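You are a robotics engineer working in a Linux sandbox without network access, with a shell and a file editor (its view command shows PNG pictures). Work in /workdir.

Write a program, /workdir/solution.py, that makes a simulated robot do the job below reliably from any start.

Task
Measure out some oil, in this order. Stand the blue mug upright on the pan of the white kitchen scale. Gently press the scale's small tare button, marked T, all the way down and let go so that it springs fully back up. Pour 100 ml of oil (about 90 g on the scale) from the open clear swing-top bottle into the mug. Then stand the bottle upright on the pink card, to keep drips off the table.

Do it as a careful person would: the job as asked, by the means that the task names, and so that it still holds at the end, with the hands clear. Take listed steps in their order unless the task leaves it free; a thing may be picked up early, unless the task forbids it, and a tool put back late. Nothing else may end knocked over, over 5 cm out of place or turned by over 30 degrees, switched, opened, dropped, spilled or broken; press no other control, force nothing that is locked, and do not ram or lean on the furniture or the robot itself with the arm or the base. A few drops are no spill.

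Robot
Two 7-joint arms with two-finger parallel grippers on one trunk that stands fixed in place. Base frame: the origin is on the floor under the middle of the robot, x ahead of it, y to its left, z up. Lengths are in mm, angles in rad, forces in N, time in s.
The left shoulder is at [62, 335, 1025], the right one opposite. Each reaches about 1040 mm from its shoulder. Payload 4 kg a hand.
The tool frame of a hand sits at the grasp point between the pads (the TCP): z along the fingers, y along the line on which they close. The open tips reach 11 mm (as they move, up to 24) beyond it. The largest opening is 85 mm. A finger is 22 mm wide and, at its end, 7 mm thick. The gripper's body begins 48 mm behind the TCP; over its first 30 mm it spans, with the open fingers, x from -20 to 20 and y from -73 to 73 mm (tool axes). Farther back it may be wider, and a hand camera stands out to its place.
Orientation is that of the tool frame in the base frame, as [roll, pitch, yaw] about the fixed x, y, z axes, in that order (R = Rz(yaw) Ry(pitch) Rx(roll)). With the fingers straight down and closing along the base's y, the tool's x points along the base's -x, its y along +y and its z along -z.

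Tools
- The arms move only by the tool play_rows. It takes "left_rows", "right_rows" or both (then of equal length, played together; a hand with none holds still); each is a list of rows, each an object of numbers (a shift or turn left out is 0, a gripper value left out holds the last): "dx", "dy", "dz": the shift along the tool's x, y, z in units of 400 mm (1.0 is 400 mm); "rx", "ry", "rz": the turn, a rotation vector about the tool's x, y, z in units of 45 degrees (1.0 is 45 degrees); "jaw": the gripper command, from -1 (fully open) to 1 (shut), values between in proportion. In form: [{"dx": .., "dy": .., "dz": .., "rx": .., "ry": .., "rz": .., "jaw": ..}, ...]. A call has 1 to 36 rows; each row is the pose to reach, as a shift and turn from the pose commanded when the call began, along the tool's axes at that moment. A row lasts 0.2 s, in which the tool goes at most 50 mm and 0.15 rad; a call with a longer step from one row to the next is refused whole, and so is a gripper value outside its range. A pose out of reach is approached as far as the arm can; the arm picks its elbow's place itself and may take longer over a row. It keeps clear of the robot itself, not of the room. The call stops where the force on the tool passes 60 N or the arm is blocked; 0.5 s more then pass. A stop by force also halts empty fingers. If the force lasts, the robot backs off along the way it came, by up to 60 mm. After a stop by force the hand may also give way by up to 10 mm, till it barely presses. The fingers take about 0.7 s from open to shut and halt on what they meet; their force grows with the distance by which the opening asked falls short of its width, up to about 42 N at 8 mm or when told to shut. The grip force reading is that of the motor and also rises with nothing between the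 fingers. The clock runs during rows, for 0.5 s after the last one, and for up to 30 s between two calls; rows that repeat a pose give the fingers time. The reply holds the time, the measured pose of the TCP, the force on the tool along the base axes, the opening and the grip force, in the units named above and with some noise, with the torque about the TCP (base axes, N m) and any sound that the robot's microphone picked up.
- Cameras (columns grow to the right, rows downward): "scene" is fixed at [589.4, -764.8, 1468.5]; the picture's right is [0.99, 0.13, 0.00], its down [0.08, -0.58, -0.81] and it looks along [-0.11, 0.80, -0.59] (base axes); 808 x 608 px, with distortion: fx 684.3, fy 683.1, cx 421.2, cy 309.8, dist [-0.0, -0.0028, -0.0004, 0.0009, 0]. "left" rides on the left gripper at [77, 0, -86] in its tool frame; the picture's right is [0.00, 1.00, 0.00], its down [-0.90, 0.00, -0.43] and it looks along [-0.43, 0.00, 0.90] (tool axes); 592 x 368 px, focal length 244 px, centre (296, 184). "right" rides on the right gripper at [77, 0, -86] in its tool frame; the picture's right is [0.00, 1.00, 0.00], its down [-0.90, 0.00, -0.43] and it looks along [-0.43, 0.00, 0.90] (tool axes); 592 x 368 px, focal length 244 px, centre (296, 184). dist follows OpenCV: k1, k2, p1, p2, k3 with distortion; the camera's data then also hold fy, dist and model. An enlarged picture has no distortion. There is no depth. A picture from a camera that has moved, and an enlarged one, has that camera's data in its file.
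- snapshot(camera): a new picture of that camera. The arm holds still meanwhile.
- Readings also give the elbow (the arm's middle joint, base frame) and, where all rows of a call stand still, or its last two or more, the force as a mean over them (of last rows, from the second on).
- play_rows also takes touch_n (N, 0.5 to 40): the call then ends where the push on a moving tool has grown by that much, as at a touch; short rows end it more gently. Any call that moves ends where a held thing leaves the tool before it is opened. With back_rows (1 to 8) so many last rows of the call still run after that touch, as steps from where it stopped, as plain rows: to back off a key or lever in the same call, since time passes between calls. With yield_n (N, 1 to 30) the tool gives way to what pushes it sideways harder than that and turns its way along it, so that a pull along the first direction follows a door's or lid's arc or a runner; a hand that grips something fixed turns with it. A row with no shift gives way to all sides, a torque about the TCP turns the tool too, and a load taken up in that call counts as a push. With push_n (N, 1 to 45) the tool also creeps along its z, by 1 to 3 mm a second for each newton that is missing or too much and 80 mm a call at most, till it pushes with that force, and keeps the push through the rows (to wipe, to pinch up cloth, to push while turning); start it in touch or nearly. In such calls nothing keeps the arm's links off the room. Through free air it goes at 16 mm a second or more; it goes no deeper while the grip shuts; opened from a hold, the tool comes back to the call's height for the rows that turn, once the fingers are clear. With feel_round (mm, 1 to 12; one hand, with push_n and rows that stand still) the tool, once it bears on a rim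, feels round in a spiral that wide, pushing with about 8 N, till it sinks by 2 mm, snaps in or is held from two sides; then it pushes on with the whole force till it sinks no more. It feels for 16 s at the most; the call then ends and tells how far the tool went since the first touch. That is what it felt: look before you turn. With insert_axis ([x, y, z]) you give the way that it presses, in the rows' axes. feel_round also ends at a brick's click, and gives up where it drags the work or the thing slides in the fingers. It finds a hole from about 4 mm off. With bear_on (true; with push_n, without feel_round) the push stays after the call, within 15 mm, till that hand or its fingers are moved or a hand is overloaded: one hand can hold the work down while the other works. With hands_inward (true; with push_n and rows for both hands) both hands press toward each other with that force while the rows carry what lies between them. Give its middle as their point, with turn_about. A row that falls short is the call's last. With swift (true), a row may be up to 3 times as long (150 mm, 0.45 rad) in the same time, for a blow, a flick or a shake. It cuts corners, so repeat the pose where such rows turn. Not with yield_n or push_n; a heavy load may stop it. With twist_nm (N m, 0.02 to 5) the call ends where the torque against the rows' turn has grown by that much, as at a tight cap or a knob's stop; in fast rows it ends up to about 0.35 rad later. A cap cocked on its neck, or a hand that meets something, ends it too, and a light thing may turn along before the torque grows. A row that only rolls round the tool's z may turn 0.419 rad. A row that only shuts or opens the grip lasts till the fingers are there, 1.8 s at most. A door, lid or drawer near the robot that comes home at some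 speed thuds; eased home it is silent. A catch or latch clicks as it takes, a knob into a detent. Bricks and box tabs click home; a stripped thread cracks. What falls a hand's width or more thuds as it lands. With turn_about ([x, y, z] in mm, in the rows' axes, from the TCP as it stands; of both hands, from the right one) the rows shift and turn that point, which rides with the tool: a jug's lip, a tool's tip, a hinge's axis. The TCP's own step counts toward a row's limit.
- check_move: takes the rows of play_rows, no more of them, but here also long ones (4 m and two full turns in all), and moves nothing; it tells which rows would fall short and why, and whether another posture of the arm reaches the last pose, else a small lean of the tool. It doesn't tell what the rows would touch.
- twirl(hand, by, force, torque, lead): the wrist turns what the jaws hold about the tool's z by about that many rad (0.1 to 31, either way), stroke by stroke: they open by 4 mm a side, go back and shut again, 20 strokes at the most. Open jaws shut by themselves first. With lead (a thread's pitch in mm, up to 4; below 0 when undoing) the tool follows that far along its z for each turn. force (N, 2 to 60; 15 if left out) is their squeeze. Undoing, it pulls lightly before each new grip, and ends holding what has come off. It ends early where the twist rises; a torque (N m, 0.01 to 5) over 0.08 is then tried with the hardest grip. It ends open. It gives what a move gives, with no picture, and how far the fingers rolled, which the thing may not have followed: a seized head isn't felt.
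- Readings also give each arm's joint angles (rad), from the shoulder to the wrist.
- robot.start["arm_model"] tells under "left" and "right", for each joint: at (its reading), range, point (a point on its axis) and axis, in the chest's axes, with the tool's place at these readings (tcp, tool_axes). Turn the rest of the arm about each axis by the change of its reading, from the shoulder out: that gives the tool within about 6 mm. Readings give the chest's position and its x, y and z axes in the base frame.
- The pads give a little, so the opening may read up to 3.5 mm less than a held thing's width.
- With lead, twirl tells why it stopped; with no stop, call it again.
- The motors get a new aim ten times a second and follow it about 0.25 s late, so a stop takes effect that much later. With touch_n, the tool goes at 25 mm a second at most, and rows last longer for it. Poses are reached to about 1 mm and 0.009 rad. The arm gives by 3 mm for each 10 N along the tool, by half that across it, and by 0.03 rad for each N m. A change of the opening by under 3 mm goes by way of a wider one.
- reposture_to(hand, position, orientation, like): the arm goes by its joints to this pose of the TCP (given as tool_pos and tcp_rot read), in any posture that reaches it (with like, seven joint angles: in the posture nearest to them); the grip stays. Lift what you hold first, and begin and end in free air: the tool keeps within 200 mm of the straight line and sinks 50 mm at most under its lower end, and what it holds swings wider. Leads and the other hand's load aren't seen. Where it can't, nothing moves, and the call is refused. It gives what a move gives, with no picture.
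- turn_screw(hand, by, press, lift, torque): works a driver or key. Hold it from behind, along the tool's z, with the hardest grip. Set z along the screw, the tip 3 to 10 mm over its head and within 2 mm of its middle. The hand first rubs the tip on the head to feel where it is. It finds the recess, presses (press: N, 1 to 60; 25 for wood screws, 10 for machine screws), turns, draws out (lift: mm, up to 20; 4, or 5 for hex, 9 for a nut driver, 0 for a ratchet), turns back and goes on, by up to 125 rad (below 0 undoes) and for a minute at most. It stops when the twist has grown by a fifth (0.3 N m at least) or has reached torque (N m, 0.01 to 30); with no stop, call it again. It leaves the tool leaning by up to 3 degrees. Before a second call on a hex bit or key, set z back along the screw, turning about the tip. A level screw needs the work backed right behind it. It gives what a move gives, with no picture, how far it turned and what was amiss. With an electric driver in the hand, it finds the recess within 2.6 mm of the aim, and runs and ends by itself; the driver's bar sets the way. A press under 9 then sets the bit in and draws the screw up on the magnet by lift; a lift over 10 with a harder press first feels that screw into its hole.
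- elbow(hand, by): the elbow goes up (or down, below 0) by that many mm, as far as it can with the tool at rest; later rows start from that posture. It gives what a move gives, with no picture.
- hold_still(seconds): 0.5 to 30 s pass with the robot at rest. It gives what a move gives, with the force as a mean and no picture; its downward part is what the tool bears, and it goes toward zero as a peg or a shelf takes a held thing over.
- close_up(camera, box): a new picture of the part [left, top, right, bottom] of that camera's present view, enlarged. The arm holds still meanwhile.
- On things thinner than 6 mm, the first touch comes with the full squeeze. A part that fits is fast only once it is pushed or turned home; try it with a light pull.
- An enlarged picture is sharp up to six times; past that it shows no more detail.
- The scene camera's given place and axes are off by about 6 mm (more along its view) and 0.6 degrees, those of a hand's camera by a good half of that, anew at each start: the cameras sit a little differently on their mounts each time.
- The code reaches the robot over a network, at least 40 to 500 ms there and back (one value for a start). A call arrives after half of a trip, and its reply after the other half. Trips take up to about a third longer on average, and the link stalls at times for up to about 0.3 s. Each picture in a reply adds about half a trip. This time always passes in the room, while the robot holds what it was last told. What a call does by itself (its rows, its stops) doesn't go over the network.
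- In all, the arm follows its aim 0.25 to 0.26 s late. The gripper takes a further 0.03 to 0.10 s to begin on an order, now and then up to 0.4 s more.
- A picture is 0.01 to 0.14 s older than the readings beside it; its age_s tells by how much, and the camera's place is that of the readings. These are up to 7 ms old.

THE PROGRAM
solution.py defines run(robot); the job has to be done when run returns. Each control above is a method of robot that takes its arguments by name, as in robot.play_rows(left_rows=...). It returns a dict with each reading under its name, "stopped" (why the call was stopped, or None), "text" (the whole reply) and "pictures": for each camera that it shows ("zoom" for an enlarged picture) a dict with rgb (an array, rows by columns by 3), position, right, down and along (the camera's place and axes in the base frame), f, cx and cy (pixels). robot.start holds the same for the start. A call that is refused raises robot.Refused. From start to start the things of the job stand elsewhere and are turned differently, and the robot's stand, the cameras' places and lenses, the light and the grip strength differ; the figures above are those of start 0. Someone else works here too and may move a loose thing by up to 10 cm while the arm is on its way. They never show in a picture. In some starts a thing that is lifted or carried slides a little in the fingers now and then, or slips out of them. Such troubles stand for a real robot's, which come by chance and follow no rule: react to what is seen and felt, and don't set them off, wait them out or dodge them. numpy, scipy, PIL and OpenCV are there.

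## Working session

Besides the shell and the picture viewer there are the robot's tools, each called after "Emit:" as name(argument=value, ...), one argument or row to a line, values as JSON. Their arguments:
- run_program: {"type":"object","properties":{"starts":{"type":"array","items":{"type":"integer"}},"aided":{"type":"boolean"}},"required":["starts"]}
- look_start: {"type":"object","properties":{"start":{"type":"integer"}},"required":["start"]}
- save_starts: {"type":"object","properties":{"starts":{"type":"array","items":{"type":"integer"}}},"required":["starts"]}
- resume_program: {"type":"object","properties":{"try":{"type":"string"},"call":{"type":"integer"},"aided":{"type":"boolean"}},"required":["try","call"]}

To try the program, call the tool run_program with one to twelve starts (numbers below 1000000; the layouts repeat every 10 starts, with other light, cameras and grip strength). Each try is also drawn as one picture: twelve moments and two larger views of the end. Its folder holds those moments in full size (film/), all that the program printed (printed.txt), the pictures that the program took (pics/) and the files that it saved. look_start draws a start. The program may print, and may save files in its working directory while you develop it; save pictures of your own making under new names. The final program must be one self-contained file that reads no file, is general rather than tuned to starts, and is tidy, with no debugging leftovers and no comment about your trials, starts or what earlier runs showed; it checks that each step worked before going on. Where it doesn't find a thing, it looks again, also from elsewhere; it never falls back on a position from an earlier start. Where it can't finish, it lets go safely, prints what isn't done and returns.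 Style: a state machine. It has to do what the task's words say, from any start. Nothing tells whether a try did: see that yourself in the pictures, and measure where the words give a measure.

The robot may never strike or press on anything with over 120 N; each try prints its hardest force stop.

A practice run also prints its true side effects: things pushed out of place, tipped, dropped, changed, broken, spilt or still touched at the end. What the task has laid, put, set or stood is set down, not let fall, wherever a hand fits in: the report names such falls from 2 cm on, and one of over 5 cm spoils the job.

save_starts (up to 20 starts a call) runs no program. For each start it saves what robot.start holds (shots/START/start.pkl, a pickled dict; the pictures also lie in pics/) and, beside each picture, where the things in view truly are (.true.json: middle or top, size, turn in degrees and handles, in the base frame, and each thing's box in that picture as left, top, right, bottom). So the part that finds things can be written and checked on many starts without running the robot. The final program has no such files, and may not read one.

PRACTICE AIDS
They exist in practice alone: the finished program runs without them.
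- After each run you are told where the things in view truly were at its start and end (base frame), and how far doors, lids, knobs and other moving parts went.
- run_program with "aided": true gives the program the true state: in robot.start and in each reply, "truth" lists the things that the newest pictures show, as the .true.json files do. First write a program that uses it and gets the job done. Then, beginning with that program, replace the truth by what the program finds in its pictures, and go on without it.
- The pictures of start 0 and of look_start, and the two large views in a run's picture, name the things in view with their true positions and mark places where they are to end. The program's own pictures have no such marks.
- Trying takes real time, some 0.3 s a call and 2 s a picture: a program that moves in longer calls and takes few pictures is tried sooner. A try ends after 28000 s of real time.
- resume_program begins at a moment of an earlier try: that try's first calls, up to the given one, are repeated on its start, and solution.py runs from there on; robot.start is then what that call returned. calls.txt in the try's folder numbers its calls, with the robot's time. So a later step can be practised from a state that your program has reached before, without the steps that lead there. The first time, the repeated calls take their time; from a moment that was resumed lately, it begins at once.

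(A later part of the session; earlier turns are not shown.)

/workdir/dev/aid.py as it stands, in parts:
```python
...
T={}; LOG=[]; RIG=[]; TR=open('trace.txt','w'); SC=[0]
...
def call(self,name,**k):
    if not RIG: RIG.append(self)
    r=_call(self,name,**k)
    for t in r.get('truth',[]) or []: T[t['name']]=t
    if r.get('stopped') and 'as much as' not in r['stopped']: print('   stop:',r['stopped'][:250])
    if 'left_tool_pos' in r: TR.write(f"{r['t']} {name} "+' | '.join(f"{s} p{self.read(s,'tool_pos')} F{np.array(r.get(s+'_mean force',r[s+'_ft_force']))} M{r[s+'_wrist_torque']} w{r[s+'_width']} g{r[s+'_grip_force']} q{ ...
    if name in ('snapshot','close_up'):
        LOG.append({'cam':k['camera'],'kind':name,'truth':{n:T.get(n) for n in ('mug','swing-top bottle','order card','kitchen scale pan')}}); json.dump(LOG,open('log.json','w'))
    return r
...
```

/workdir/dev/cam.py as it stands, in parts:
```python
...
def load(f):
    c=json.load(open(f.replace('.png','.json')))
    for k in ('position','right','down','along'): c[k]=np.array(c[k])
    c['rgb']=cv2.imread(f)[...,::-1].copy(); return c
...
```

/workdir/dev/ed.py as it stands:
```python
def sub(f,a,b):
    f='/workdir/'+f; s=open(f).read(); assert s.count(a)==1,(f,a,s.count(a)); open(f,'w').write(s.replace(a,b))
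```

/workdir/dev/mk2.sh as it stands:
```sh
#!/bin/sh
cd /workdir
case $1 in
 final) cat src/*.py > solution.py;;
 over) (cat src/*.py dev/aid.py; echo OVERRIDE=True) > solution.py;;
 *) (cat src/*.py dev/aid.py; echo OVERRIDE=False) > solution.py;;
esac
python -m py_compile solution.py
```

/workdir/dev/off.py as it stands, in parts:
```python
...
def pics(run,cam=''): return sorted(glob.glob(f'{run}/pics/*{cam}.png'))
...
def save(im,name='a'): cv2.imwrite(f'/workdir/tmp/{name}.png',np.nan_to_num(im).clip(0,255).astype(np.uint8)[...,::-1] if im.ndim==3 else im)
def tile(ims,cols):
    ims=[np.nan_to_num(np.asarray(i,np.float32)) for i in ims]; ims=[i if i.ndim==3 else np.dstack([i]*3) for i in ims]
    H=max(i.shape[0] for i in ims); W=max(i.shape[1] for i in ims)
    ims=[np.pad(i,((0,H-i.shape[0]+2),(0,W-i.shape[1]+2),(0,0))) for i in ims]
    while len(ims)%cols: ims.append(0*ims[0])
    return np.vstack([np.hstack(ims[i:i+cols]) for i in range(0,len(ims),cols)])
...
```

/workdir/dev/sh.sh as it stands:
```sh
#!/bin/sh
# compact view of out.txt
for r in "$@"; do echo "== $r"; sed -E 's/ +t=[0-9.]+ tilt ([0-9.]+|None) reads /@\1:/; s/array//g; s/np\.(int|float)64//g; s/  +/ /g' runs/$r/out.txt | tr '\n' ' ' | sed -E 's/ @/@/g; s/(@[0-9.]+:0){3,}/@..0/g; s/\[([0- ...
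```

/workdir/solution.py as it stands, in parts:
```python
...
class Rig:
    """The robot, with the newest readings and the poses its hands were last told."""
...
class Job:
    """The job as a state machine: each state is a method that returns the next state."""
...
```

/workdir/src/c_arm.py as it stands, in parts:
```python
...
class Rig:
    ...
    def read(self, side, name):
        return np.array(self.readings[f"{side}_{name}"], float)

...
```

Emit:
run_program(
  starts=[57,52,53,55,59],
  aided=true,
)

```text
start 57: the program ran to its end; ended at 400 s after 222 calls; force stops 0; side effects: none; picture: runs/021_start57/film.png
truly, at the start (base frame, mm): mug middle [466.0, -382.0, 847.0], turned -14.0 degrees; kitchen scale pan top [568.0, 50.0, 818.0], turned -90.0 degrees; kitchen scale tare button middle [464.0, -5.0, 819.0], slid to -0.0 (shut 0.0, open 2.0); swing-top bottle middle [822.0, -116.0, 930.0], turned -10.0 degrees; order card middle [514.0, -213.0, 800.0], turned 51.0 degrees; kitchen scale middle [550.0, 50.0, 809.0], turned -90.0 degrees; bottle stopper middle [804.0, -83.0, 996.0], turned to 115.0 degrees (shut 0.0, open 115.0); wire lever middle [832.0, -135.0, 1017.0], turned to 0.1 degrees (shut 34.0, open 0.0); bottle cap middle [657.0, -295.0, 913.0], turned 3.0 degrees; dropper cap middle [655.0, -253.0, 875.0], turned -117.0 degrees; dropper cap middle [683.0, -228.0, 875.0], turned -134.0 degrees; bottle cap middle [719.0, -230.0, 878.0], turned -42.0 degrees; oil bottle middle [732.0, -253.0, 904.0], turned -161.0 degrees; dropper cap middle [695.0, -270.0, 875.0], turned 73.0 degrees; candle middle [923.0, -119.0, 1067.0], turned -90.0 degrees; bottle cap middle [703.0, -351.0, 913.0], turned 162.0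 degrees
truly, at the end (base frame, mm): mug middle [585.0, 55.0, 865.0], turned 20.0 degrees; kitchen scale pan top [568.0, 50.0, 818.0], turned -90.0 degrees; kitchen scale tare button middle [464.0, -5.0, 819.0], slid to -0.0 (shut 0.0, open 2.0); swing-top bottle middle [520.0, -214.0, 930.0], turned -54.0 degrees; order card middle [514.0, -213.0, 800.0], turned 51.0 degrees; wire lever middle [514.0, -234.0, 1017.0], turned to 1.9 degrees (shut 34.0, open 0.0); bottle stopper middle [530.0, -177.0, 996.0], turned to 115.0 degrees (shut 0.0, open 115.0); candle snuffer middle [498.0, 480.0, 818.0], turned 2.0 degrees; stone mortar middle [490.0, 630.0, 838.0], turned -90.0 degrees
truly, parts that move: kitchen scale tare button slides from 0 (shut) to 2 (open) mm: -0 at the start, -0 to 2 on the way, -0 at the end; bottle stopper turns from 0 (shut) to 115 (open) degrees: 115 at the start, 115 to 115 on the way, 115 at the end; wire lever turns from 34 (shut) to 0 (open) degrees: 0.1 at the start, 0.1 to 1.9 on the way, 1.9 at the end; tool drawer slides from 0 (shut) to 310 (open) mm: 0 at the start, 0 to 0 on the way, 0 at the end
Done: 91 g of oil are in the mug, and the bottle stands on the card.

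start 52: the program ran to its end; ended at 413 s after 249 calls; force stops 0; side effects: none; picture: runs/021_start52/film.png
truly, at the start (base frame, mm): mug middle [443.0, -260.0, 847.0], turned -85.0 degrees; kitchen scale pan top [518.0, 100.0, 818.0], turned -90.0 degrees; kitchen scale tare button middle [414.0, 45.0, 819.0], slid to -0.0 (shut 0.0, open 2.0); swing-top bottle middle [765.0, -92.0, 930.0], turned -90.0 degrees; order card middle [620.0, -70.0, 800.0], turned 0.0 degrees; kitchen scale middle [500.0, 100.0, 809.0], turned -90.0 degrees; bottle cap middle [607.0, -245.0, 913.0], turned 3.0 degrees; dropper cap middle [605.0, -203.0, 875.0], turned -117.0 degrees; wire lever middle [748.0, -105.0, 1017.0], turned to 0.0 degrees (shut 34.0, open 0.0); dropper cap middle [633.0, -178.0, 875.0], turned -134.0 degrees; bottle cap middle [653.0, -301.0, 913.0], turned 162.0 degrees; dropper cap middle [645.0, -220.0, 875.0], turned 73.0 degrees; bottle cap middle [647.0, -259.0, 894.0], turned 108.0 degrees; oil bottle middle [607.0, -245.0, 863.0], turned 3.0 degrees; bottle stopper middle [795.0, -68.0, 996.0], turned to 115.0 degrees (shut 0.0, open 115.0); dropper bottle middle [605.0, -203.0, 853.0], turned -117.0 degrees
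truly, at the end (base frame, mm): mug middle [532.0, 94.0, 865.0], turned -9.0 degrees; kitchen scale tare button middle [414.0, 45.0, 819.0], slid to -0.0 (shut 0.0, open 2.0); swing-top bottle middle [623.0, -65.0, 930.0], turned -105.0 degrees; order card middle [620.0, -70.0, 800.0], turned 0.0 degrees; wire lever middle [604.0, -73.0, 1017.0], turned to 1.8 degrees (shut 34.0, open 0.0); bottle cap middle [607.0, -245.0, 913.0], turned 3.0 degrees; bottle stopper middle [658.0, -50.0, 996.0], turned to 115.0 degrees (shut 0.0, open 115.0); dropper cap middle [605.0, -203.0, 875.0], turned -117.0 degrees; dropper cap middle [633.0, -178.0, 875.0], turned -134.0 degrees; dropper cap middle [645.0, -220.0, 875.0], turned 73.0 degrees; bottle cap middle [653.0, -301.0, 913.0], turned 162.0 degrees; bottle cap middle [647.0, -259.0, 894.0], turned 108.0 degrees; oil bottle middle [682.0, -203.0, 904.0], turned -161.0 degrees; oil bottle middle [607.0, -245.0, 863.0], turned 3.0 degrees; dropper bottle middle [605.0, -203.0, 853.0], turned -117.0 degrees
truly, parts that move: kitchen scale tare button slides from 0 (shut) to 2 (open) mm: -0 at the start, -0 to 2 on the way, -0 at the end; wire lever turns from 34 (shut) to 0 (open) degrees: 0 at the start, 0 to 1.8 on the way, 1.8 at the end; bottle stopper turns from 0 (shut) to 115 (open) degrees: 115 at the start, 115 to 115 on the way, 115 at the end; lavender jar clasp turns from 184 (shut) to 9 (open) degrees: 9 at the start, 9 to 9 on the way, 9 at the end; tool drawer slides from 0 (shut) to 310 (open) mm: 0 at the start, 0 to 0 on the way, 0 at the end
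Trouble in take_mug: the mug was not seen
Done: 91 g of oil are in the mug, and the bottle stands on the card.

start 53: the program ran to its end; ended at 264 s after 173 calls; force stops 0; side effects: mug tipped; picture: runs/021_start53/film.png
truly, at the start (base frame, mm): mug middle [474.0, -185.0, 847.0], turned 115.0 degrees; kitchen scale pan top [618.0, 100.0, 818.0], turned -90.0 degrees; kitchen scale tare button middle [514.0, 45.0, 819.0], slid to -0.0 (shut 0.0, open 2.0); swing-top bottle middle [934.0, -161.0, 930.0], turned -177.0 degrees; order card middle [720.0, -70.0, 800.0], turned 0.0 degrees
truly, at the end (base frame, mm): mug middle [567.0, 353.0, 831.0], turned 104.0 degrees; kitchen scale pan top [618.0, 100.0, 818.0], turned -90.0 degrees; kitchen scale tare button middle [514.0, 45.0, 819.0], slid to -0.0 (shut 0.0, open 2.0); swing-top bottle middle [934.0, -161.0, 930.0], turned -177.0 degrees; order card middle [720.0, -70.0, 800.0], turned 0.0 degrees
truly, parts that move: kitchen scale tare button slides from 0 (shut) to 2 (open) mm: -0 at the start, -0 to -0 on the way, -0 at the end; wire lever turns from 34 (shut) to 0 (open) degrees: 0.1 at the start, 0.1 to 0.1 on the way, 0.1 at the end; bottle stopper turns from 0 (shut) to 115 (open) degrees: 115 at the start, 115 to 115 on the way, 115 at the end; lavender jar clasp turns from 184 (shut) to 9 (open) degrees: 9 at the start, 9 to 9 on the way, 9 at the end
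   stop: stopped in row 13 (right hand): the held thing left the tool; the commanded pose is now the measured one
Trouble in take_mug: what the right hand held has slipped out of it
   stop: stopped in row 34 (right hand): the held thing left the tool; the commanded pose is now the measured one
Trouble in place_mug: what the right hand held has slipped out of it
Trouble in survey: the mug was not seen
Trouble in survey: the mug was not seen
Trouble in survey: the mug was not seen
Trouble in survey: the mug was not seen
Not done: standing the mug on the scale; taring; pouring (0 g so far); standing the bottle on the card

start 55: the program ran to its end; ended at 371 s after 255 calls; force stops 0; side effects: none; picture: runs/021_start55/film.png
truly, at the start (base frame, mm): mug middle [516.0, -292.0, 847.0], turned 40.0 degrees; kitchen scale pan top [568.0, 50.0, 818.0], turned -90.0 degrees; kitchen scale tare button middle [464.0, -5.0, 819.0], slid to -0.0 (shut 0.0, open 2.0); swing-top bottle middle [934.0, -217.0, 930.0], turned 129.0 degrees; order card middle [670.0, -120.0, 800.0], turned 0.0 degrees; kitchen scale middle [550.0, 50.0, 809.0], turned -90.0 degrees; dropper cap middle [683.0, -228.0, 875.0], turned -134.0 degrees; dropper cap middle [655.0, -253.0, 875.0], turned -117.0 degrees; bottle cap middle [657.0, -295.0, 913.0], turned 3.0 degrees; bottle cap middle [719.0, -230.0, 878.0], turned -42.0 degrees; oil bottle middle [732.0, -253.0, 904.0], turned -161.0 degrees; dropper bottle middle [683.0, -228.0, 853.0], turned -134.0 degrees; dropper cap middle [695.0, -270.0, 875.0], turned 73.0 degrees; candle middle [944.0, 11.0, 1068.0], turned -90.0 degrees; oregano sprig middle [817.0, 53.0, 810.0], turned 90.0 degrees; dropper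 bottle middle [655.0, -253.0, 853.0], turned -117.0 degrees
truly, at the end (base frame, mm): mug middle [586.0, 50.0, 865.0], turned 7.0 degrees; kitchen scale tare button middle [464.0, -5.0, 819.0], slid to -0.0 (shut 0.0, open 2.0); swing-top bottle middle [671.0, -113.0, 930.0], turned 116.0 degrees; order card middle [670.0, -120.0, 800.0], turned 0.0 degrees; bottle stopper middle [654.0, -147.0, 996.0], turned to 115.0 degrees (shut 0.0, open 115.0); wire lever middle [680.0, -94.0, 1017.0], turned to 2.9 degrees (shut 34.0, open 0.0); candle snuffer middle [498.0, 480.0, 818.0], turned 2.0 degrees; bottle cap middle [657.0, -295.0, 913.0], turned 3.0 degrees; dropper cap middle [655.0, -253.0, 875.0], turned -117.0 degrees; dropper cap middle [683.0, -228.0, 875.0], turned -134.0 degrees; stone mortar middle [490.0, 630.0, 838.0], turned -90.0 degrees; dropper cap middle [695.0, -270.0, 875.0], turned 73.0 degrees; bottle cap middle [697.0, -309.0, 894.0], turned 108.0 degrees; bottle cap middle [703.0, -351.0, 913.0], turned 162.0 degrees; oil bottle middle [732.0, -253.0, 904.0], turned -161.0 degrees; dropper bottle middle [655.0, -253.0, 853.0], turned -117.0 degrees
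truly, parts that move: kitchen scale tare button slides from 0 (shut) to 2 (open) mm: -0 at the start, -0 to 2 on the way, -0 at the end; wire lever turns from 34 (shut) to 0 (open) degrees: 0.1 at the start, 0.1 to 2.9 on the way, 2.9 at the end; bottle stopper turns from 0 (shut) to 115 (open) degrees: 115 at the start, 114.1 to 115 on the way, 115 at the end; tool drawer slides from 0 (shut) to 310 (open) mm: 0 at the start, 0 to 0 on the way, 0 at the end; lavender jar lid turns from 0 (shut) to 200 (open) degrees: 200 at the start, 200 to 200 on the way, 200 at the end
Done: 90 g of oil are in the mug, and the bottle stands on the card.

start 59: the program ran to its end; ended at 347 s after 230 calls; force stops 0; side effects: none; picture: runs/021_start59/film.png
truly, at the start (base frame, mm): mug middle [356.0, -158.0, 847.0], turned 73.0 degrees; kitchen scale pan top [518.0, 100.0, 818.0], turned -90.0 degrees; kitchen scale tare button middle [414.0, 45.0, 819.0], slid to -0.0 (shut 0.0, open 2.0); swing-top bottle middle [765.0, -91.0, 930.0], turned -90.0 degrees; order card middle [620.0, -70.0, 800.0], turned 0.0 degrees; bottle cap middle [607.0, -245.0, 913.0], turned 3.0 degrees; kitchen scale middle [500.0, 100.0, 809.0], turned -90.0 degrees; dropper cap middle [605.0, -203.0, 875.0], turned -117.0 degrees; bottle cap middle [653.0, -301.0, 913.0], turned 162.0 degrees; dropper cap middle [633.0, -177.0, 875.0], turned -134.0 degrees; dropper cap middle [645.0, -220.0, 875.0], turned 73.0 degrees; bottle cap middle [647.0, -259.0, 894.0], turned 108.0 degrees; oil bottle middle [607.0, -245.0, 863.0], turned 3.0 degrees; lemon sign middle [694.0, -390.0, 928.0], turned -84.0 degrees; dropper bottle middle [605.0, -203.0, 853.0], turned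 -117.0 degrees; oil bottle middle [682.0, -202.0, 904.0], turned -161.0 degrees
truly, at the end (base frame, mm): mug middle [535.0, 104.0, 865.0], turned 24.0 degrees; kitchen scale pan top [518.0, 100.0, 818.0], turned -90.0 degrees; kitchen scale tare button middle [414.0, 45.0, 819.0], slid to -0.0 (shut 0.0, open 2.0); swing-top bottle middle [622.0, -67.0, 930.0], turned -96.0 degrees; order card middle [620.0, -70.0, 800.0], turned 0.0 degrees; wire lever middle [604.0, -78.0, 1017.0], turned to 1.8 degrees (shut 34.0, open 0.0); bottle cap middle [607.0, -245.0, 913.0], turned 3.0 degrees; bottle stopper middle [654.0, -47.0, 996.0], turned to 115.0 degrees (shut 0.0, open 115.0); dropper cap middle [605.0, -203.0, 875.0], turned -117.0 degrees; dropper cap middle [633.0, -177.0, 875.0], turned -134.0 degrees; dropper cap middle [645.0, -220.0, 875.0], turned 73.0 degrees; bottle cap middle [653.0, -301.0, 913.0], turned 162.0 degrees; bottle cap middle [647.0, -259.0, 894.0], turned 108.0 degrees; oil bottle middle [682.0, -202.0, 904.0], turned -161.0 degrees; oil bottle middle [607.0, -245.0, 863.0], turned 3.0 degrees; dropper bottle middle [605.0, -203.0, 853.0], turned -117.0 degrees
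truly, parts that move: kitchen scale tare button slides from 0 (shut) to 2 (open) mm: -0 at the start, -0 to 2 on the way, -0 at the end; bottle stopper turns from 0 (shut) to 115 (open) degrees: 115 at the start, 115 to 115 on the way, 115 at the end; wire lever turns from 34 (shut) to 0 (open) degrees: 0 at the start, 0 to 1.8 on the way, 1.8 at the end; lavender jar clasp turns from 184 (shut) to 9 (open) degrees: 9 at the start, 9 to 9 on the way, 9 at the end; tool drawer slides from 0 (shut) to 310 (open) mm: 0 at the start, 0 to 0 on the way, 0 at the end
Done: 92 g of oil are in the mug, and the bottle stands on the card.
```

```bash
cd /workdir && mkdir -p keep && cp -r runs/021_* keep/ && dev/sh.sh 021_start53; grep -n "w7[0-9]\|w0\.\|sound\|thud" runs/021_start53/trace.txt | grep -v "left p.*w0" | cut -c1-230 | head -30; dev/sh.sh 021_start52 | head -8; for s in 57 55 59 52; do dev/sh.sh 021_start$s | tail -4 | cut -c1-100,380-900; done
```

```text
== 021_start53

[0] survey  cal [ 0.8 1. -0.8] [0.9 1. 1.1]  cal [-1.2 -0.4 9.8] [1. 1. 1.1]  scale 14 (([ 0., -2., 0.]), 0.0) true [600. 100. 818.]  mug 14 None 0.0 true [ 482. -202.2 800. ] 115.0  mug 14 (([-1., -1., 0.]), -1) 1.0 true [ 482. -202.2 800. ] 115.0  bottle 14 [-0.3 -0.2 0. ] 0.87 true [ 934. -161. 800.] 0  card 14 [ 1. -2. 0.] true [720. -70. 800.] 
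[36] take_mug  merits [-2.87, -2.87, -2.87, -2.87, -2.87, 1.0, -2.87, 1.0]  choose_mug_grasp [-91, (80)]  mug 1 (([-2. , 0.2, 0. ]), -1) 1.0 true [ 482. -202.2 800. ] 115.0  mug 1 (([-1.3, -0.6, 0. ]), 1) 1.0 true [ 456.4 -152.5 800. ] 113.0 
[64] take_mug  merits [-2.87, -2.87, -2.87, 1.0, -2.87, 1.0, -2.87, 1.0]  choose_mug_grasp [89, (0)]  mug 1 (([-0.3, 0.8, 0. ]), 1) 1.0 true [ 456.4 -152.5 800. ] 113.0  mug 1 (([-1., 1., 0.]), 1) 1.0 true [ 456.4 -152.5 800. ] 113.0  stop: stopped in row 13 (right hand): the held thing left the tool; the commanded pose is now the measured one Trouble in take_mug: what the right hand held has slipped out of it 
[84] let_go 
[89] survey  scale 14 (([ 0., -1., 0.]), 0.0) true [600. 100. 818.]  mug 14 None 0.0 true [ 455. -158.2 800. ] 115.0  mug 14 (([-1.3, -0.7, 0. ]), 2) 0.79 true [ 455. -158.2 800. ] 115.0  bottle 14 [-0.3 -1. 0. ] 0.79 true [ 934. -161. 800.] 0  card 14 [ 1. -2. 0.] true [720. -70. 800.] 
[110] take_mug  merits [1.0, 1.0, 0.99, 1.0, 0.75, 0.67, -2.87, 1.0]  choose_mug_grasp [127, (0)]  mug 1 (([-0.3, 1. , 0. ]), -1) 1.0 true [ 455. -158.2 800. ] 115.0  mug 1 (([-1. , 1.2, 0. ]), -1) 1.0 true [ 455. -158.2 800. ] 115.0 
[147] place_mug  scale 1 (([-1., 0., 0.]), 0.0) true [600. 100. 818.]  stop: stopped in row 34 (right hand): the held thing left the tool; the commanded pose is now the measured one Trouble in place_mug: what the right hand held has slipped out of it 
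[158] let_go 
[163] survey  scale 14 (([-1., -2., 0.]), 0.0) true [600. 100. 818.]  mug 14 None 0.0 true [571.6 334.6 769. ] 104.0  mug 14 None 0.17 true [571.6 334.6 769. ] 104.0 Trouble in survey: the mug was not seen 
[184] let_go 
[184] survey  scale 14 (([ 0., -2., 0.]), 0.0) true [600. 100. 818.]  mug 14 None 0.0 true [571.6 334.6 769. ] 104.0  mug 14 None 0.14 true [571.6 334.6 769. ] 104.0 Trouble in survey: the mug was not seen 
[210] let_go 
[210] survey  scale 14 (([ 0., -1., 0.]), 0.0) true [600. 100. 818.]  mug 14 None 0.01 true [571.6 334.6 769. ] 104.0  mug 14 None 0.17 true [571.6 334.6 769. ] 104.0 Trouble in survey: the mug was not seen 
[237] let_go 
[237] survey  scale 14 (([-1., -2., 0.]), 0.0) true [600. 100. 818.]  mug 14 None 0.0 true [571.6 334.6 769. ] 104.0  mug 14 None 0.16 true [571.6 334.6 769. ] 104.0 Trouble in survey: the mug was not seen 
[263] let_go Not done: standing the mug on the scale; taring; pouring (0 g so far); standing the bottle on the card 
20:81.7 play_rows right p[ 455.6 -150.9  874.4] F[0.1 0.3 0.1] M[-0.08, -0.06, -0.02] w77.6 g43.9 q[-0.5  0.7 -1.   1.9  0.5  0.7  0.8]  B800.0,0
21:84.8 play_rows right p[ 454.5 -152.1  916.8] F[0.1 0.1 0.2] M[0.01, -0.02, 0.0] w0.4 g35.1 q[-0.5  0.7 -1.1  1.9  0.4  0.8  0.9]  B800.0,0
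39:143.3 play_rows right p[ 454.2 -156.5  875.5] F[-0.1 -0.1  0. ] M[0.02, -0.04, 0.0] w79.6 g43.2 q[ 0.2  0.6  0.1  1.7 -0.4  1.   2.3]  B800.0,0
40:146.5 play_rows right p[ 454.5 -157.   916.6] F[-0.1  0.2 -2.7] M[0.0, -0.02, -0.05] w79.7 g43.5 q[ 0.2  0.5  0.1  1.7 -0.4  1.1  2.2]  B800.0,0
41:147.9 hold_still left p[ 360.2  297.5 1230.1] F[-0.3  0.1  0. ] M[0.0, 0.03, -0.01] w85.4 g0.1 q[ 1.1 -0.5  0.3  1.7  0.5  1.4 -0.7] | right p[ 454.5 -157.1  916.7] F[ 0.   0.1 -2.9] M[0.01, 0.0, 0.02] w79.7 g43.2 q[ 0.2  0.5  
42:150.8 play_rows right p[ 490.1 -121.   916.7] F[ 0.4  0.2 -2.8] M[0.02, -0.03, -0.03] w79.3 g42.9 q[ 0.3  0.5  0.2  1.7 -0.5  1.1  1.9]  B800.0,0
== 021_start52

[0] survey  cal [ 2.4 0.6 -9.2] [1. 1. 1.2]  cal [-1.4 0.8 -1. ] [1. 1. 1.1]  scale 14 (([-3., -4., 0.]), 0.0) true [500. 100. 818.]  mug 14 None 0.0 true [ 441.3 -241.1 800. ] -85.0  mug 14 (([-0.8, -4.1, 0. ]), -2) 0.95 true [ 441.3 -241.1 800. ] -85.0  bottle 14 [-3.2 0.8 0. ] 0.63 true [765. -92. 800.] 0  card 14 [-2. -3. 0.] true [620. -70. 800.] 
[39] take_mug  merits [1.0, 1.0, 1.0, 0.75, 1.0, -2.87, -2.87, -2.87]  choose_mug_grasp [-77, (0)]  mug 1 (([ 0.2, -1.5, 0. ]), -2) 1.0 true [ 441.3 -241.1 800. ] -85.0  mug 1 None 0.02 true [ 429.7 -328.1 800. ] -83.0 Trouble in take_mug: the mug was not seen 
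[63] let_go 
[68] survey  scale 14 (([-3., -3., 0.]), 0.0) true [500. 100. 818.]  mug 14 None 0.0 true [ 429.7 -328.1 800. ] -83.0  mug 14 (([-0.8, -4.2, 0. ]), -1) 0.95 true [ 429.7 -328.1 800. ] -83.0  bottle 14 [-4.8 -3.9 0. ] 0.79 true [765. -92. 800.] 0  card 14 [-2. -3. 0.] true [620. -70. 800.] 
[93] take_mug  merits [1.0, 1.0, 1.0, 0.88, 0.81, 1.0, 0.89, 0.91]  choose_mug_grasp [-74, (0)]  mug 1 (([-0.3, -1.8, 0. ]), -1) 1.0 true [ 429.7 -328.1 800. ] -83.0  mug 1 (([ 0.1, -1.8, 0. ]), -1) 1.0 true [ 429.7 -328.1 800. ] -83.0 
[129] place_mug  scale 1 (([-3., -2., 0.]), 0.0) true [500. 100. 818.]  slid 0.5  mug 1 (([ 2. , -1.5, 0. ]), 0) 0.52 true [513.2 97. 818. ] -9.0 
[270] pour@..0@88.4:3@88.6:12@88.42:18@88.41:23@88.47:27@88.62:31@88.77:34@88.97:36@89.23:39@89.44:4
[326] weigh@81.1:91@81.1:91 
[331] right_bottle 
[360] place_bottle  card 1 [ 1.3 -0.7 0. ] true [ 514. -213. 800.]  card 1 [ 1.7 -0.8 0. ] true [ 51he card. 
[253] pour@..0@87.2:6@87.06:14@86.67:19@86.57:20@86.87:22@87.09:23@87.4:25@87.58:27@87.8:31@87.81:36
[306] weigh@81.22:90@81.22:90 
[310] right_bottle 
[337] place_bottle  card 1 [ 0. -2. 0.] true [ 670. -120. 800.]  card 1 [ 1. -2. 0.] true [ 670. -12
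[219] pour@..0@86.0:2@86.24:8@86.16:15@85.99:19@86.07:23@86.17:26@86.33:28@86.57:29@86.89:32@87.05:3
[280] weigh@80.29:92@80.29:92 
[285] right_bottle 
[313] place_bottle  card 1 [-4. -3. 0.] true [620. -70. 800.]  card 1 [-4. -3. 0.] true [620. -70. 8
[284] pour@..0@86.0:6@85.99:14@85.79:20@85.78:23@85.98:25@86.24:28@86.43:34@86.39:41@86.27:45@86.4:5
[345] weigh@79.95:91@79.95:91 
[350] right_bottle 
[379] place_bottle  card 1 [-3. -3. 0.] true [620. -70. 800.]  card 1 [-2. -3. 0.] true [620. -70. 8
```

View /workdir/runs/021_start53/film.png

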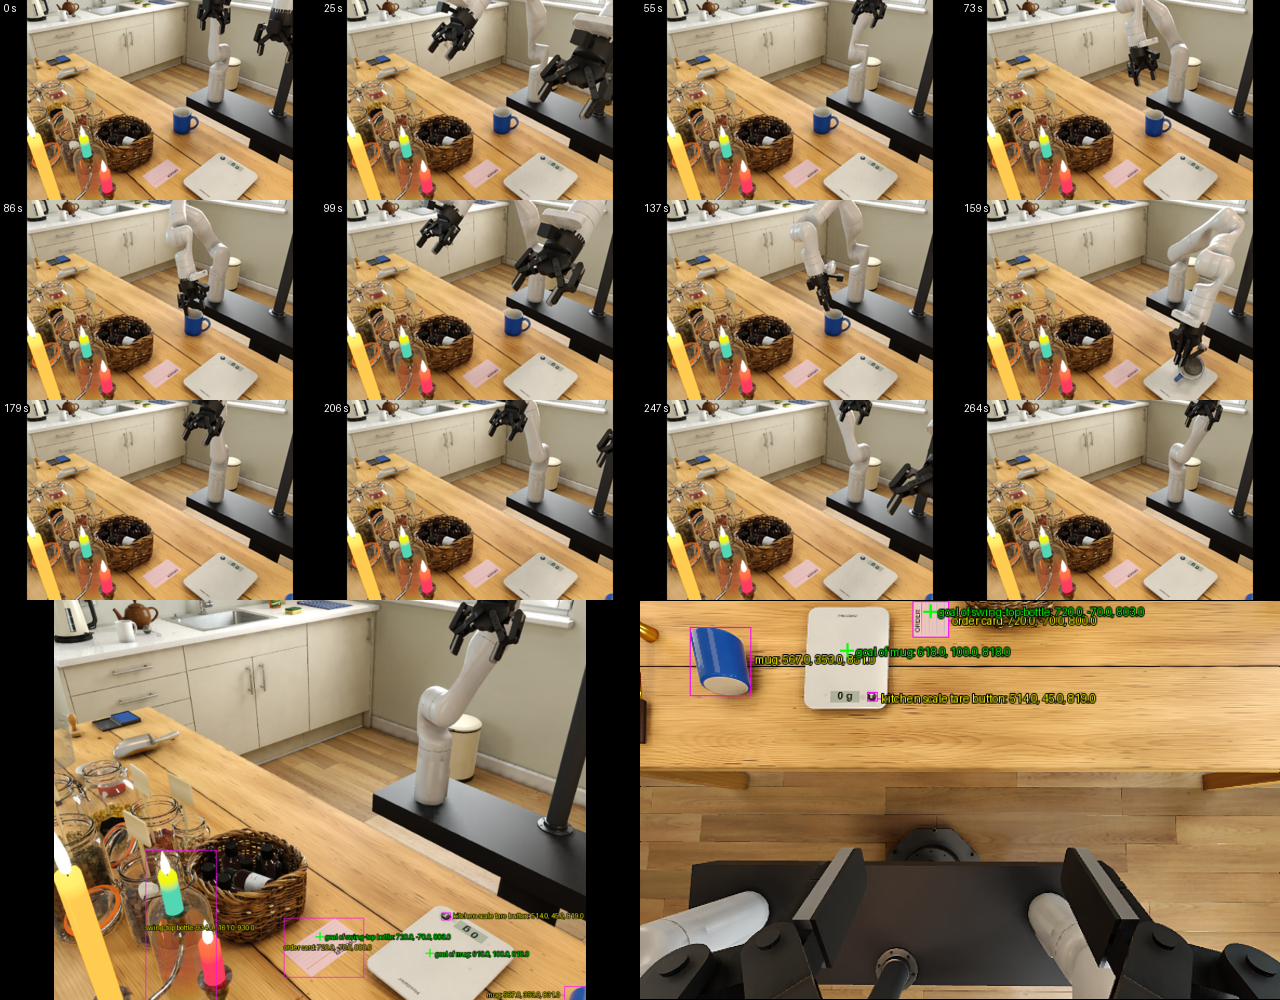

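```bash
cd /workdir && sed -n '17,22p;37,46p' runs/021_start53/trace.txt | sed -E 's/left p[^|]*\| //' | cut -c1-200; for r in runs/02[01]_start* runs/019*; do echo -n "$r: "; grep -E "play_rows right.* w(7[0-9]|8[0-2])\.[0-9]" $r/trace.txt | sed -E 's/.*p\[ *([-0-9.]+) +([-0-9.]+) +([0-9.]+).* w([0-9.]+) (g[0-9]+)?.*/\3:\4\5/' | tr '\n' ' '; echo; done; python - <<'E'
import json
L=json.load(open('/workdir/runs/021_start53/log.json'))
last=None
for i,l in enumerate(L):
    m=l['truth']['mug']
    if m and {k:v for k,v in m.items() if k!='box'}!=last: print(i,l['cam'],m); last={k:v for k,v in m.items() if k!='box'}
E
```

```text
74.8 play_rows right p[ 455.3 -178.9  946.3] F[ 0.2  0.  -0.4] M[-0.01, 0.02, 0.02] w85.5 g0.0 q[-0.7  0.6 -1.2  1.8  0.4  0.9  0.9]  B800.0,0
76.3 play_rows right p[ 454.3 -175.2  936.5] F[-0.6  0.5 -0.4] M[0.03, -0.03, 0.01] w85.5 g0.1 q[-0.6  0.6 -1.2  1.8  0.4  0.9  0.9]  B800.0,0
79.9 play_rows right p[ 455.3 -150.7  874. ] F[-0.3  0.3  0.1] M[-0.04, 0.02, 0.03] w85.5 g0.1 q[-0.5  0.7 -1.   1.9  0.5  0.7  0.8]  B800.0,0
81.7 play_rows right p[ 455.6 -150.9  874.4] F[0.1 0.3 0.1] M[-0.08, -0.06, -0.02] w77.6 g43.9 q[-0.5  0.7 -1.   1.9  0.5  0.7  0.8]  B800.0,0
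84.8 play_rows right p[ 454.5 -152.1  916.8] F[0.1 0.1 0.2] M[0.01, -0.02, 0.0] w0.4 g35.1 q[-0.5  0.7 -1.1  1.9  0.4  0.8  0.9]  B800.0,0
86.3 play_rows right p[ 454.5 -152.1  916.9] F[-0.  -0.1  0. ] M[0.0, -0.01, 0.0] w85.4 g0.1 q[-0.5  0.7 -1.1  1.9  0.4  0.8  0.9]  B800.0,0
138.2 play_rows right p[ 467.8 -174.4  936.3] F[-0.7 -0.5 -0.9] M[0.02, -0.03, -0.02] w85.4 g0.1 q[ 0.2  0.5  0.1  1.6 -0.4  1.2  2.3]  B800.0,0
141.8 play_rows right p[ 454.1 -156.4  875.2] F[-0.2  0.5 -0.2] M[-0.01, 0.0, 0.0] w85.4 g0.0 q[ 0.2  0.6  0.1  1.7 -0.4  1.   2.3]  B800.0,0
143.3 play_rows right p[ 454.2 -156.5  875.5] F[-0.1 -0.1  0. ] M[0.02, -0.04, 0.0] w79.6 g43.2 q[ 0.2  0.6  0.1  1.7 -0.4  1.   2.3]  B800.0,0
146.5 play_rows right p[ 454.5 -157.   916.6] F[-0.1  0.2 -2.7] M[0.0, -0.02, -0.05] w79.7 g43.5 q[ 0.2  0.5  0.1  1.7 -0.4  1.1  2.2]  B800.0,0
147.9 hold_still right p[ 454.5 -157.1  916.7] F[ 0.   0.1 -2.9] M[0.01, 0.0, 0.02] w79.7 g43.2 q[ 0.2  0.5  0.1  1.7 -0.4  1.1  2.2]  B800.0,0
150.8 play_rows right p[ 490.1 -121.   916.7] F[ 0.4  0.2 -2.8] M[0.02, -0.03, -0.03] w79.3 g42.9 q[ 0.3  0.5  0.2  1.7 -0.5  1.1  1.9]  B800.0,0
158.9 play_rows right p[618.   98.  917.3] F[ 0.1 -0.3  0.4] M[-0.08, -0.01, 0.03] w9.4 g24.8 q[ 1.1  1.   0.9  1.  -0.5  1.1 -0.4]  B800.0,0
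160.3 play_rows right p[617.3  99.4 917.3] F[ 0.2 -0.4  0.2] M[0.01, 0.0, 0.02] w85.3 g0.0 q[ 1.1  1.   0.9  1.  -0.5  1.1 -0.4]  B800.0,0
163.2 play_rows right p[ 579.9   99.8 1020.4] F[-0.5 -0.1  0.2] M[0.01, 0.02, 0.04] w85.3 g0.0 q[ 1.1  0.8  0.9  0.9 -0.5  1.3 -0.5]  B800.0,0
167.1 play_rows left p[ 757.2  277.6 1230.9] F[ 0.5 -0.1 -0.3] M[0.0, -0.03, 0.04] w85.4 g0.2 q[ 0.6  0.4  0.9  1.2 -0.5  0.8  0.3]  B800.0,0
runs/020_start50: 875.5:76.8g26 916.2:76.8g26 916.7:76.8g25 916.9:76.8g25 893.5:76.8g26 893.5:76.8g26 
runs/020_start51: 874.8:77.8g38 916.2:77.8g39 917.5:77.8g39 916.3:77.8g39 893.:77.8g39 893.:77.8g39 
runs/020_start54: 874.6:77.9g30 916.8:77.9g30 917.3:77.9g30 917.1:77.9g30 892.9:77.9g30 892.9:77.9g30 
runs/020_start56: 874.8:79.3g26 917.:79.3g26 917.3:79.3g26 917.1:78.8g26 893.6:78.8g25 893.5:78.8g26 
runs/020_start57: 874.7:78.2g39 916.3:78.2g39 917.1:78.2g39 916.7:78.2g39 892.6:78.2g39 892.5:78.2g39 
runs/020_start58: 875.4:79.0g20 916.8:79.0g20 915.8:79.0g20 917.6:79.0g20 893.6:79.0g20 893.6:79.0g20 
runs/021_start52: 875.3:79.4g39 916.8:79.4g38 917.6:79.4g38 916.6:79.4g39 893.5:79.4g39 893.5:79.4g38 
runs/021_start53: 874.4:77.6g43 875.5:79.6g43 916.6:79.7g43 916.7:79.3g42 
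runs/021_start55: 875.2:78.9g40 916.4:78.9g40 917.1:78.9g40 917.4:78.9g41 893.3:78.9g41 893.2:78.9g40 
runs/021_start57: 874.3:78.4g39 916.1:78.4g39 916.9:78.4g38 916.4:78.4g39 892.5:78.4g39 892.4:78.4g39 
runs/021_start59: 874.8:77.9g37 916.1:77.9g37 916.2:77.9g36 916.6:77.9g37 893.1:77.9g37 893.:77.9g37 
runs/019_start42: 875.:78.8 911.6:78.8 912.:78.8 910.3:78.8 893.1:78.8 893.:78.8 
runs/019_start43: 875.2:78.1 910.2:78.1 910.2:78.1 911.7:78.1 893.3:78.1 893.2:78.1 
runs/019_start45: 875.8:78.8 911.4:78.8 911.2:78.8 910.4:78.8 894.:78.8 893.9:78.8 
0 left {'name': 'mug', 'centre': [474.0, -185.0, 847.0], 'size': [116.0, 78.0, 95.0], 'yaw': 115.0, 'tilt': 0, 'foot_top_z': [800.0, 895.0], 'handles': [[451.0, -136.0, 855.0]]}
15 right {'name': 'mug', 'centre': [449.0, -135.0, 847.0], 'size': [116.0, 78.0, 95.0], 'yaw': 113.0, 'tilt': 0, 'foot_top_z': [800.0, 895.0], 'handles': [[427.0, -86.0, 855.0]]}
18 left {'name': 'mug', 'centre': [447.0, -141.0, 847.0], 'size': [116.0, 78.0, 95.0], 'yaw': 115.0, 'tilt': 0, 'foot_top_z': [800.0, 895.0], 'handles': [[425.0, -92.0, 855.0]]}
34 left {'name': 'mug', 'centre': [491.0, -112.0, 862.0], 'size': [116.0, 78.0, 95.0], 'yaw': 94.0, 'tilt': 0, 'foot_top_z': [814.0, 909.0], 'handles': [[488.0, -59.0, 870.0]]}
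35 left {'name': 'mug', 'centre': [567.0, 353.0, 831.0], 'size': [116.0, 78.0, 95.0], 'yaw': 104.0, 'tilt': 89, 'foot_top_z': [769.0, 892.0], 'handles': [[563.0, 402.0, 807.0]]}
```

```bash
cd /workdir && ls runs/021_start53/pics | grep png | tr '\n' ' '; python - <<'E'
exec(open('dev/off.py').read())
F=pics('runs/021_start53'); 
sel=F[3+14+4+14:3+14+4+14+3]
print(sel)
ims=[cv2.imread(f)[...,::-1] for f in sel]+[cv2.imread('runs/021_start53/film/07_159s.png')[...,::-1]]
save(tile(ims,2))
E
```

```text
000_left.png 000_right.png 000_scene.png 007_left.png 008_right.png 010_left.png 011_right.png 013_left.png 014_right.png 017_left.png 018_right.png 020_left.png 021_right.png 023_left.png 024_right.png 027_left.png 028_right.png 032_right.png 035_right.png 040_right.png 042_right.png 057_left.png 058_right.png 060_left.png 061_right.png 063_left.png 064_right.png 067_left.png 068_right.png 070_left.png 071_right.png 073_left.png 074_right.png 076_left.png 077_right.png 081_right.png 084_right.png 092_left.png 102_left.png 103_right.png 105_left.png 106_right.png 108_left.png 109_right.png 112_left.png 113_right.png 115_left.png 116_right.png 118_left.png 119_right.png 121_left.png 122_right.png 127_left.png 128_right.png 130_left.png 131_right.png 133_left.png 134_right.png 137_left.png 138_right.png 140_left.png 141_right.png 143_left.png 144_right.png 146_left.png 147_right.png 152_left.png 153_right.png 155_left.png 156_right.png 158_left.png 159_right.png 161_left.png 162_right.png 165_left.png 166_right.png 168_left.png 169_right.png 171_left.png 172_right.png 177_left.png 178_right.png 180_left.png 181_right.png 183_left.png 184_right.png 186_left.png 187_right.png 190_left.png 191_right.png 193_left.png 194_right.png 196_left.png 197_right.png ['runs/021_start53/pics/081_right.png',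 'runs/021_start53/pics/084_right.png', 'runs/021_start53/pics/092_left.png']
```

View /workdir/tmp/a.png

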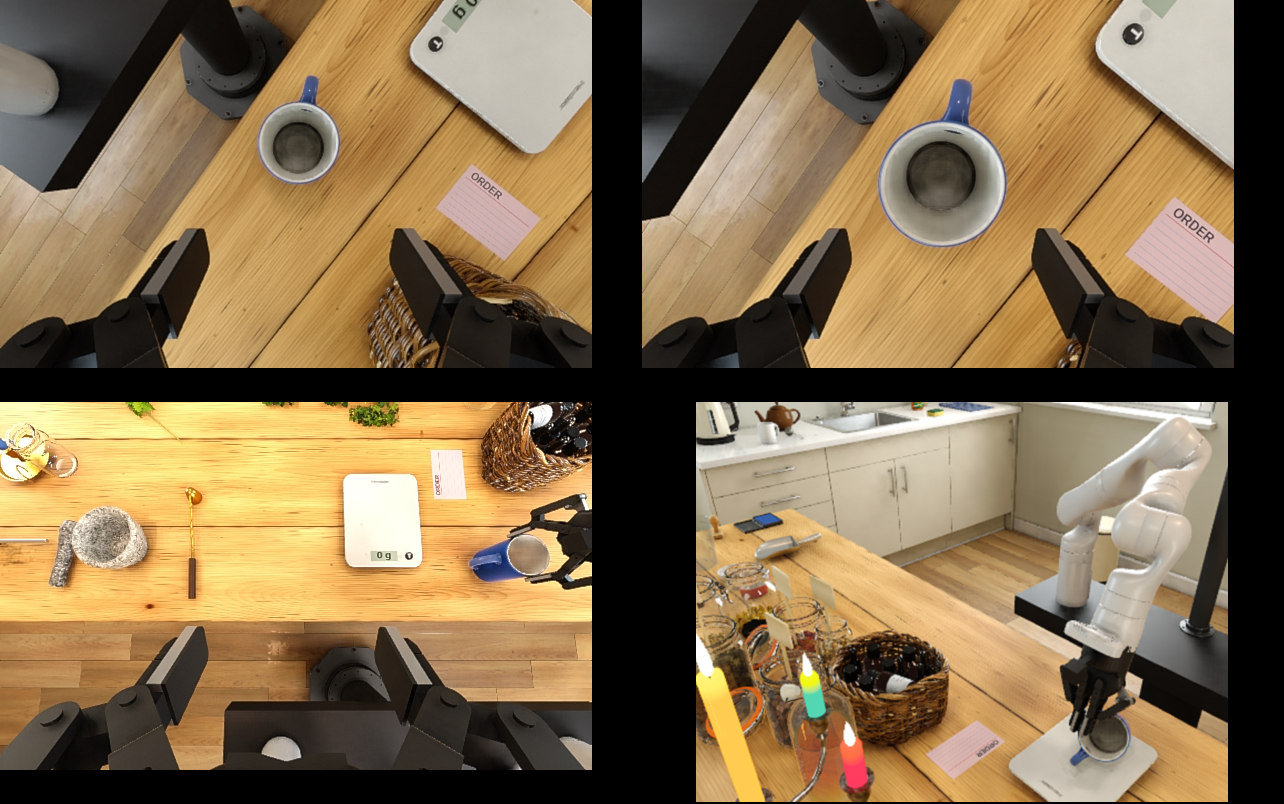

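```bash
cd /workdir && python - <<'E'
exec(open('/workdir/dev/ed.py').read())
sub('dev/aid.py',"""if 'swing-top bottle' in T else '')+'\\n')""","""if 'swing-top bottle' in T else '')+(f" U{T['mug']['foot_top_z'][0]},{T['mug']['tilt']}" if 'mug' in T else '')+'\\n')""")
E
dev/mk2.sh own; cat >> solution.py <<'E'
_play=Rig.play
def play(self,paths,*a,**k):
    self.MOST_ROWS=4 if self.holds else 36
    return _play(self,paths,*a,**k)
Rig.play=play
Job.tare=lambda self: None
Job.MOST_TROUBLES=3
E
cat dev/lib.py | head -60
```

```text
import numpy as np, json, time, warnings
warnings.simplefilter("ignore")
from scipy.spatial.transform import Rotation as Rot
np.set_printoptions(precision=2,suppress=True,linewidth=160)
def unit(v):
    v=np.array(v,float); return v/np.linalg.norm(v)
def frame(z,x):
    z=unit(z); x=np.array(x,float); x=unit(x-z*(x@z)); return np.column_stack([x,np.cross(z,x),z])
def rot(axis,deg): return Rot.from_rotvec(unit(axis)*np.radians(deg)).as_matrix()
def proj(c,P):
    d=np.array(P,float)-c['position']
    return np.array([c['cx']+c['f']*(d@c['right'])/(d@c['along']), c['cy']+c['f']*(d@c['down'])/(d@c['along'])])
class Bot:
    def __init__(s,robot):
        s.r=robot; s.last=robot.start; s.cmd={}; s.T={}
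        s.note(robot.start)
        for h in ('left','right'): s.cmd[h]=s.pose(h)
    def note(s,r):
        if 'left_tool_pos' in r: s.last=r
        for t in r.get('truth',[]) or []: s.T[t['name']]=t
        return r
    def pose(s,h):
        return np.array(s.last[h+'_tool_pos'],float), Rot.from_euler('xyz',s.last[h+'_tcp_rot']).as_matrix()
    def rows(s,h,poses,jaw=None):
        p0,R0=s.cmd[h]; out=[]
        for p,R in poses:
            d=R0.T@(p-p0)/400; w=Rot.from_matrix(R0.T@R).as_rotvec()/(np.pi/4)
            row=dict(zip(('dx','dy','dz','rx','ry','rz'),map(float,(*d,*w))))
            if jaw is not None: row['jaw']=jaw
            out.append(row)
        return out
    def play(s,paths,jaw=None,**kw):
        n=len(next(iter(paths.values())))
        for i in range(0,n,36):
            a={h+'_rows':s.rows(h,p[i:i+36],jaw) for h,p in paths.items()}
            r=s.note(s.r.play_rows(**a,**kw))
            for h,p in paths.items():
                s.cmd[h]=p[i:i+36][-1]
                if r['stopped'] or 'push_n' in kw: s.cmd[h]=s.pose(h)
            if r['stopped']:
                print('STOP',r['stopped']); break
        return r
    def line(s,a,b,v=40,w=0.12,about=(0,0,0),n=None):
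        (p0,R0),(p1,R1)=a,b; about=np.array(about,float)
        rv=Rot.from_matrix(R0.T@R1).as_rotvec()
        q0,q1=p0+R0@about,p1+R1@about
        if n is None: n=int(max(1,np.ceil((np.linalg.norm(q1-q0)+np.linalg.norm(np.cross(rv,about)))/v),np.ceil(np.linalg.norm(rv)/w)))
        out=[]
        for k in range(1,n+1):
            R=R0@Rot.from_rotvec(rv*k/n).as_matrix()
            out.append((q0+(q1-q0)*k/n-R@about,R))
        return out
    def go(s,h,p,R=None,v=40,w=0.12,about=(0,0,0),hold=0,**kw):
        R=s.cmd[h][1] if R is None else R
        path=s.line(s.cmd[h],(np.array(p,float),R),v,w,about)
        return s.play({h:path+[path[-1]]*hold},**kw)
    def jaw(s,h,j): return s.play({h:[s.cmd[h]]},jaw=j)
    def show(s,h,tag=''):
        r=s.last; p,R=s.pose(h); pc,Rc=s.cmd[h]
        print(f"[{tag}] t={r['t']} {h} p={p} err={p-pc} rerr={np.degrees(Rot.from_matrix(R@Rc.T).as_rotvec())} F={r.get(h+'_mean force',r[h+'_ft_force'])} M={r[h+'_wrist_torque']} w={r[h+'_width']} g={r[h+'_grip_force']} q={r[h+'_joint angles']} el={r[h+'_elbow']}")
```

Emit:
run_program(
  starts=[53],
  aided=true,
)

```text
start 53: the program ran to its end; ended at 107 s after 60 calls; force stops 0; side effects: none; picture: runs/022_start53/film.png
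truly, at the start (base frame, mm): mug middle [474.0, -185.0, 847.0], turned 115.0 degrees; kitchen scale pan top [618.0, 100.0, 818.0], turned -90.0 degrees; kitchen scale tare button middle [514.0, 45.0, 819.0], slid to -0.0 (shut 0.0, open 2.0); swing-top bottle middle [934.0, -161.0, 930.0], turned -177.0 degrees; order card middle [720.0, -70.0, 800.0], turned 0.0 degrees
truly, at the end (base frame, mm): mug middle [622.0, 86.0, 865.0], turned -73.0 degrees; kitchen scale pan top [618.0, 100.0, 818.0], turned -90.0 degrees; kitchen scale tare button middle [514.0, 45.0, 819.0], slid to -0.0 (shut 0.0, open 2.0); swing-top bottle middle [934.0, -161.0, 930.0], turned -177.0 degrees; order card middle [720.0, -70.0, 800.0], turned 0.0 degrees; bottle cap middle [707.0, -245.0, 913.0], turned 3.0 degrees; wire lever middle [920.0, -145.0, 1017.0], turned to 0.1 degrees (shut 34.0, open 0.0); bottle cap middle [753.0, -301.0, 913.0], turned 162.0 degrees; lemon sign middle [794.0, -390.0, 928.0], turned -84.0 degrees; dropper cap middle [705.0, -203.0, 875.0], turned -117.0 degrees; dropper cap middle [745.0, -220.0, 875.0], turned 73.0 degrees; dropper cap middle [733.0, -177.0, 875.0], turned -134.0 degrees; oil bottle middle [782.0, -202.0, 904.0], turned -161.0 degrees; bottle cap middle [819.0, -224.0, 913.0], turned 123.0 degrees; bottle cap middle [747.0, -259.0, 894.0], turned 108.0 degrees; bottle cap middle [795.0, -241.0, 904.0], turned -161.0 degrees
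truly, parts that move: kitchen scale tare button slides from 0 (shut) to 2 (open) mm: -0 at the start, -0 to -0 on the way, -0 at the end; wire lever turns from 34 (shut) to 0 (open) degrees: 0.1 at the start, 0.1 to 0.1 on the way, 0.1 at the end; bottle stopper turns from 0 (shut) to 115 (open) degrees: 115 at the start, 115 to 115 on the way, 115 at the end
```

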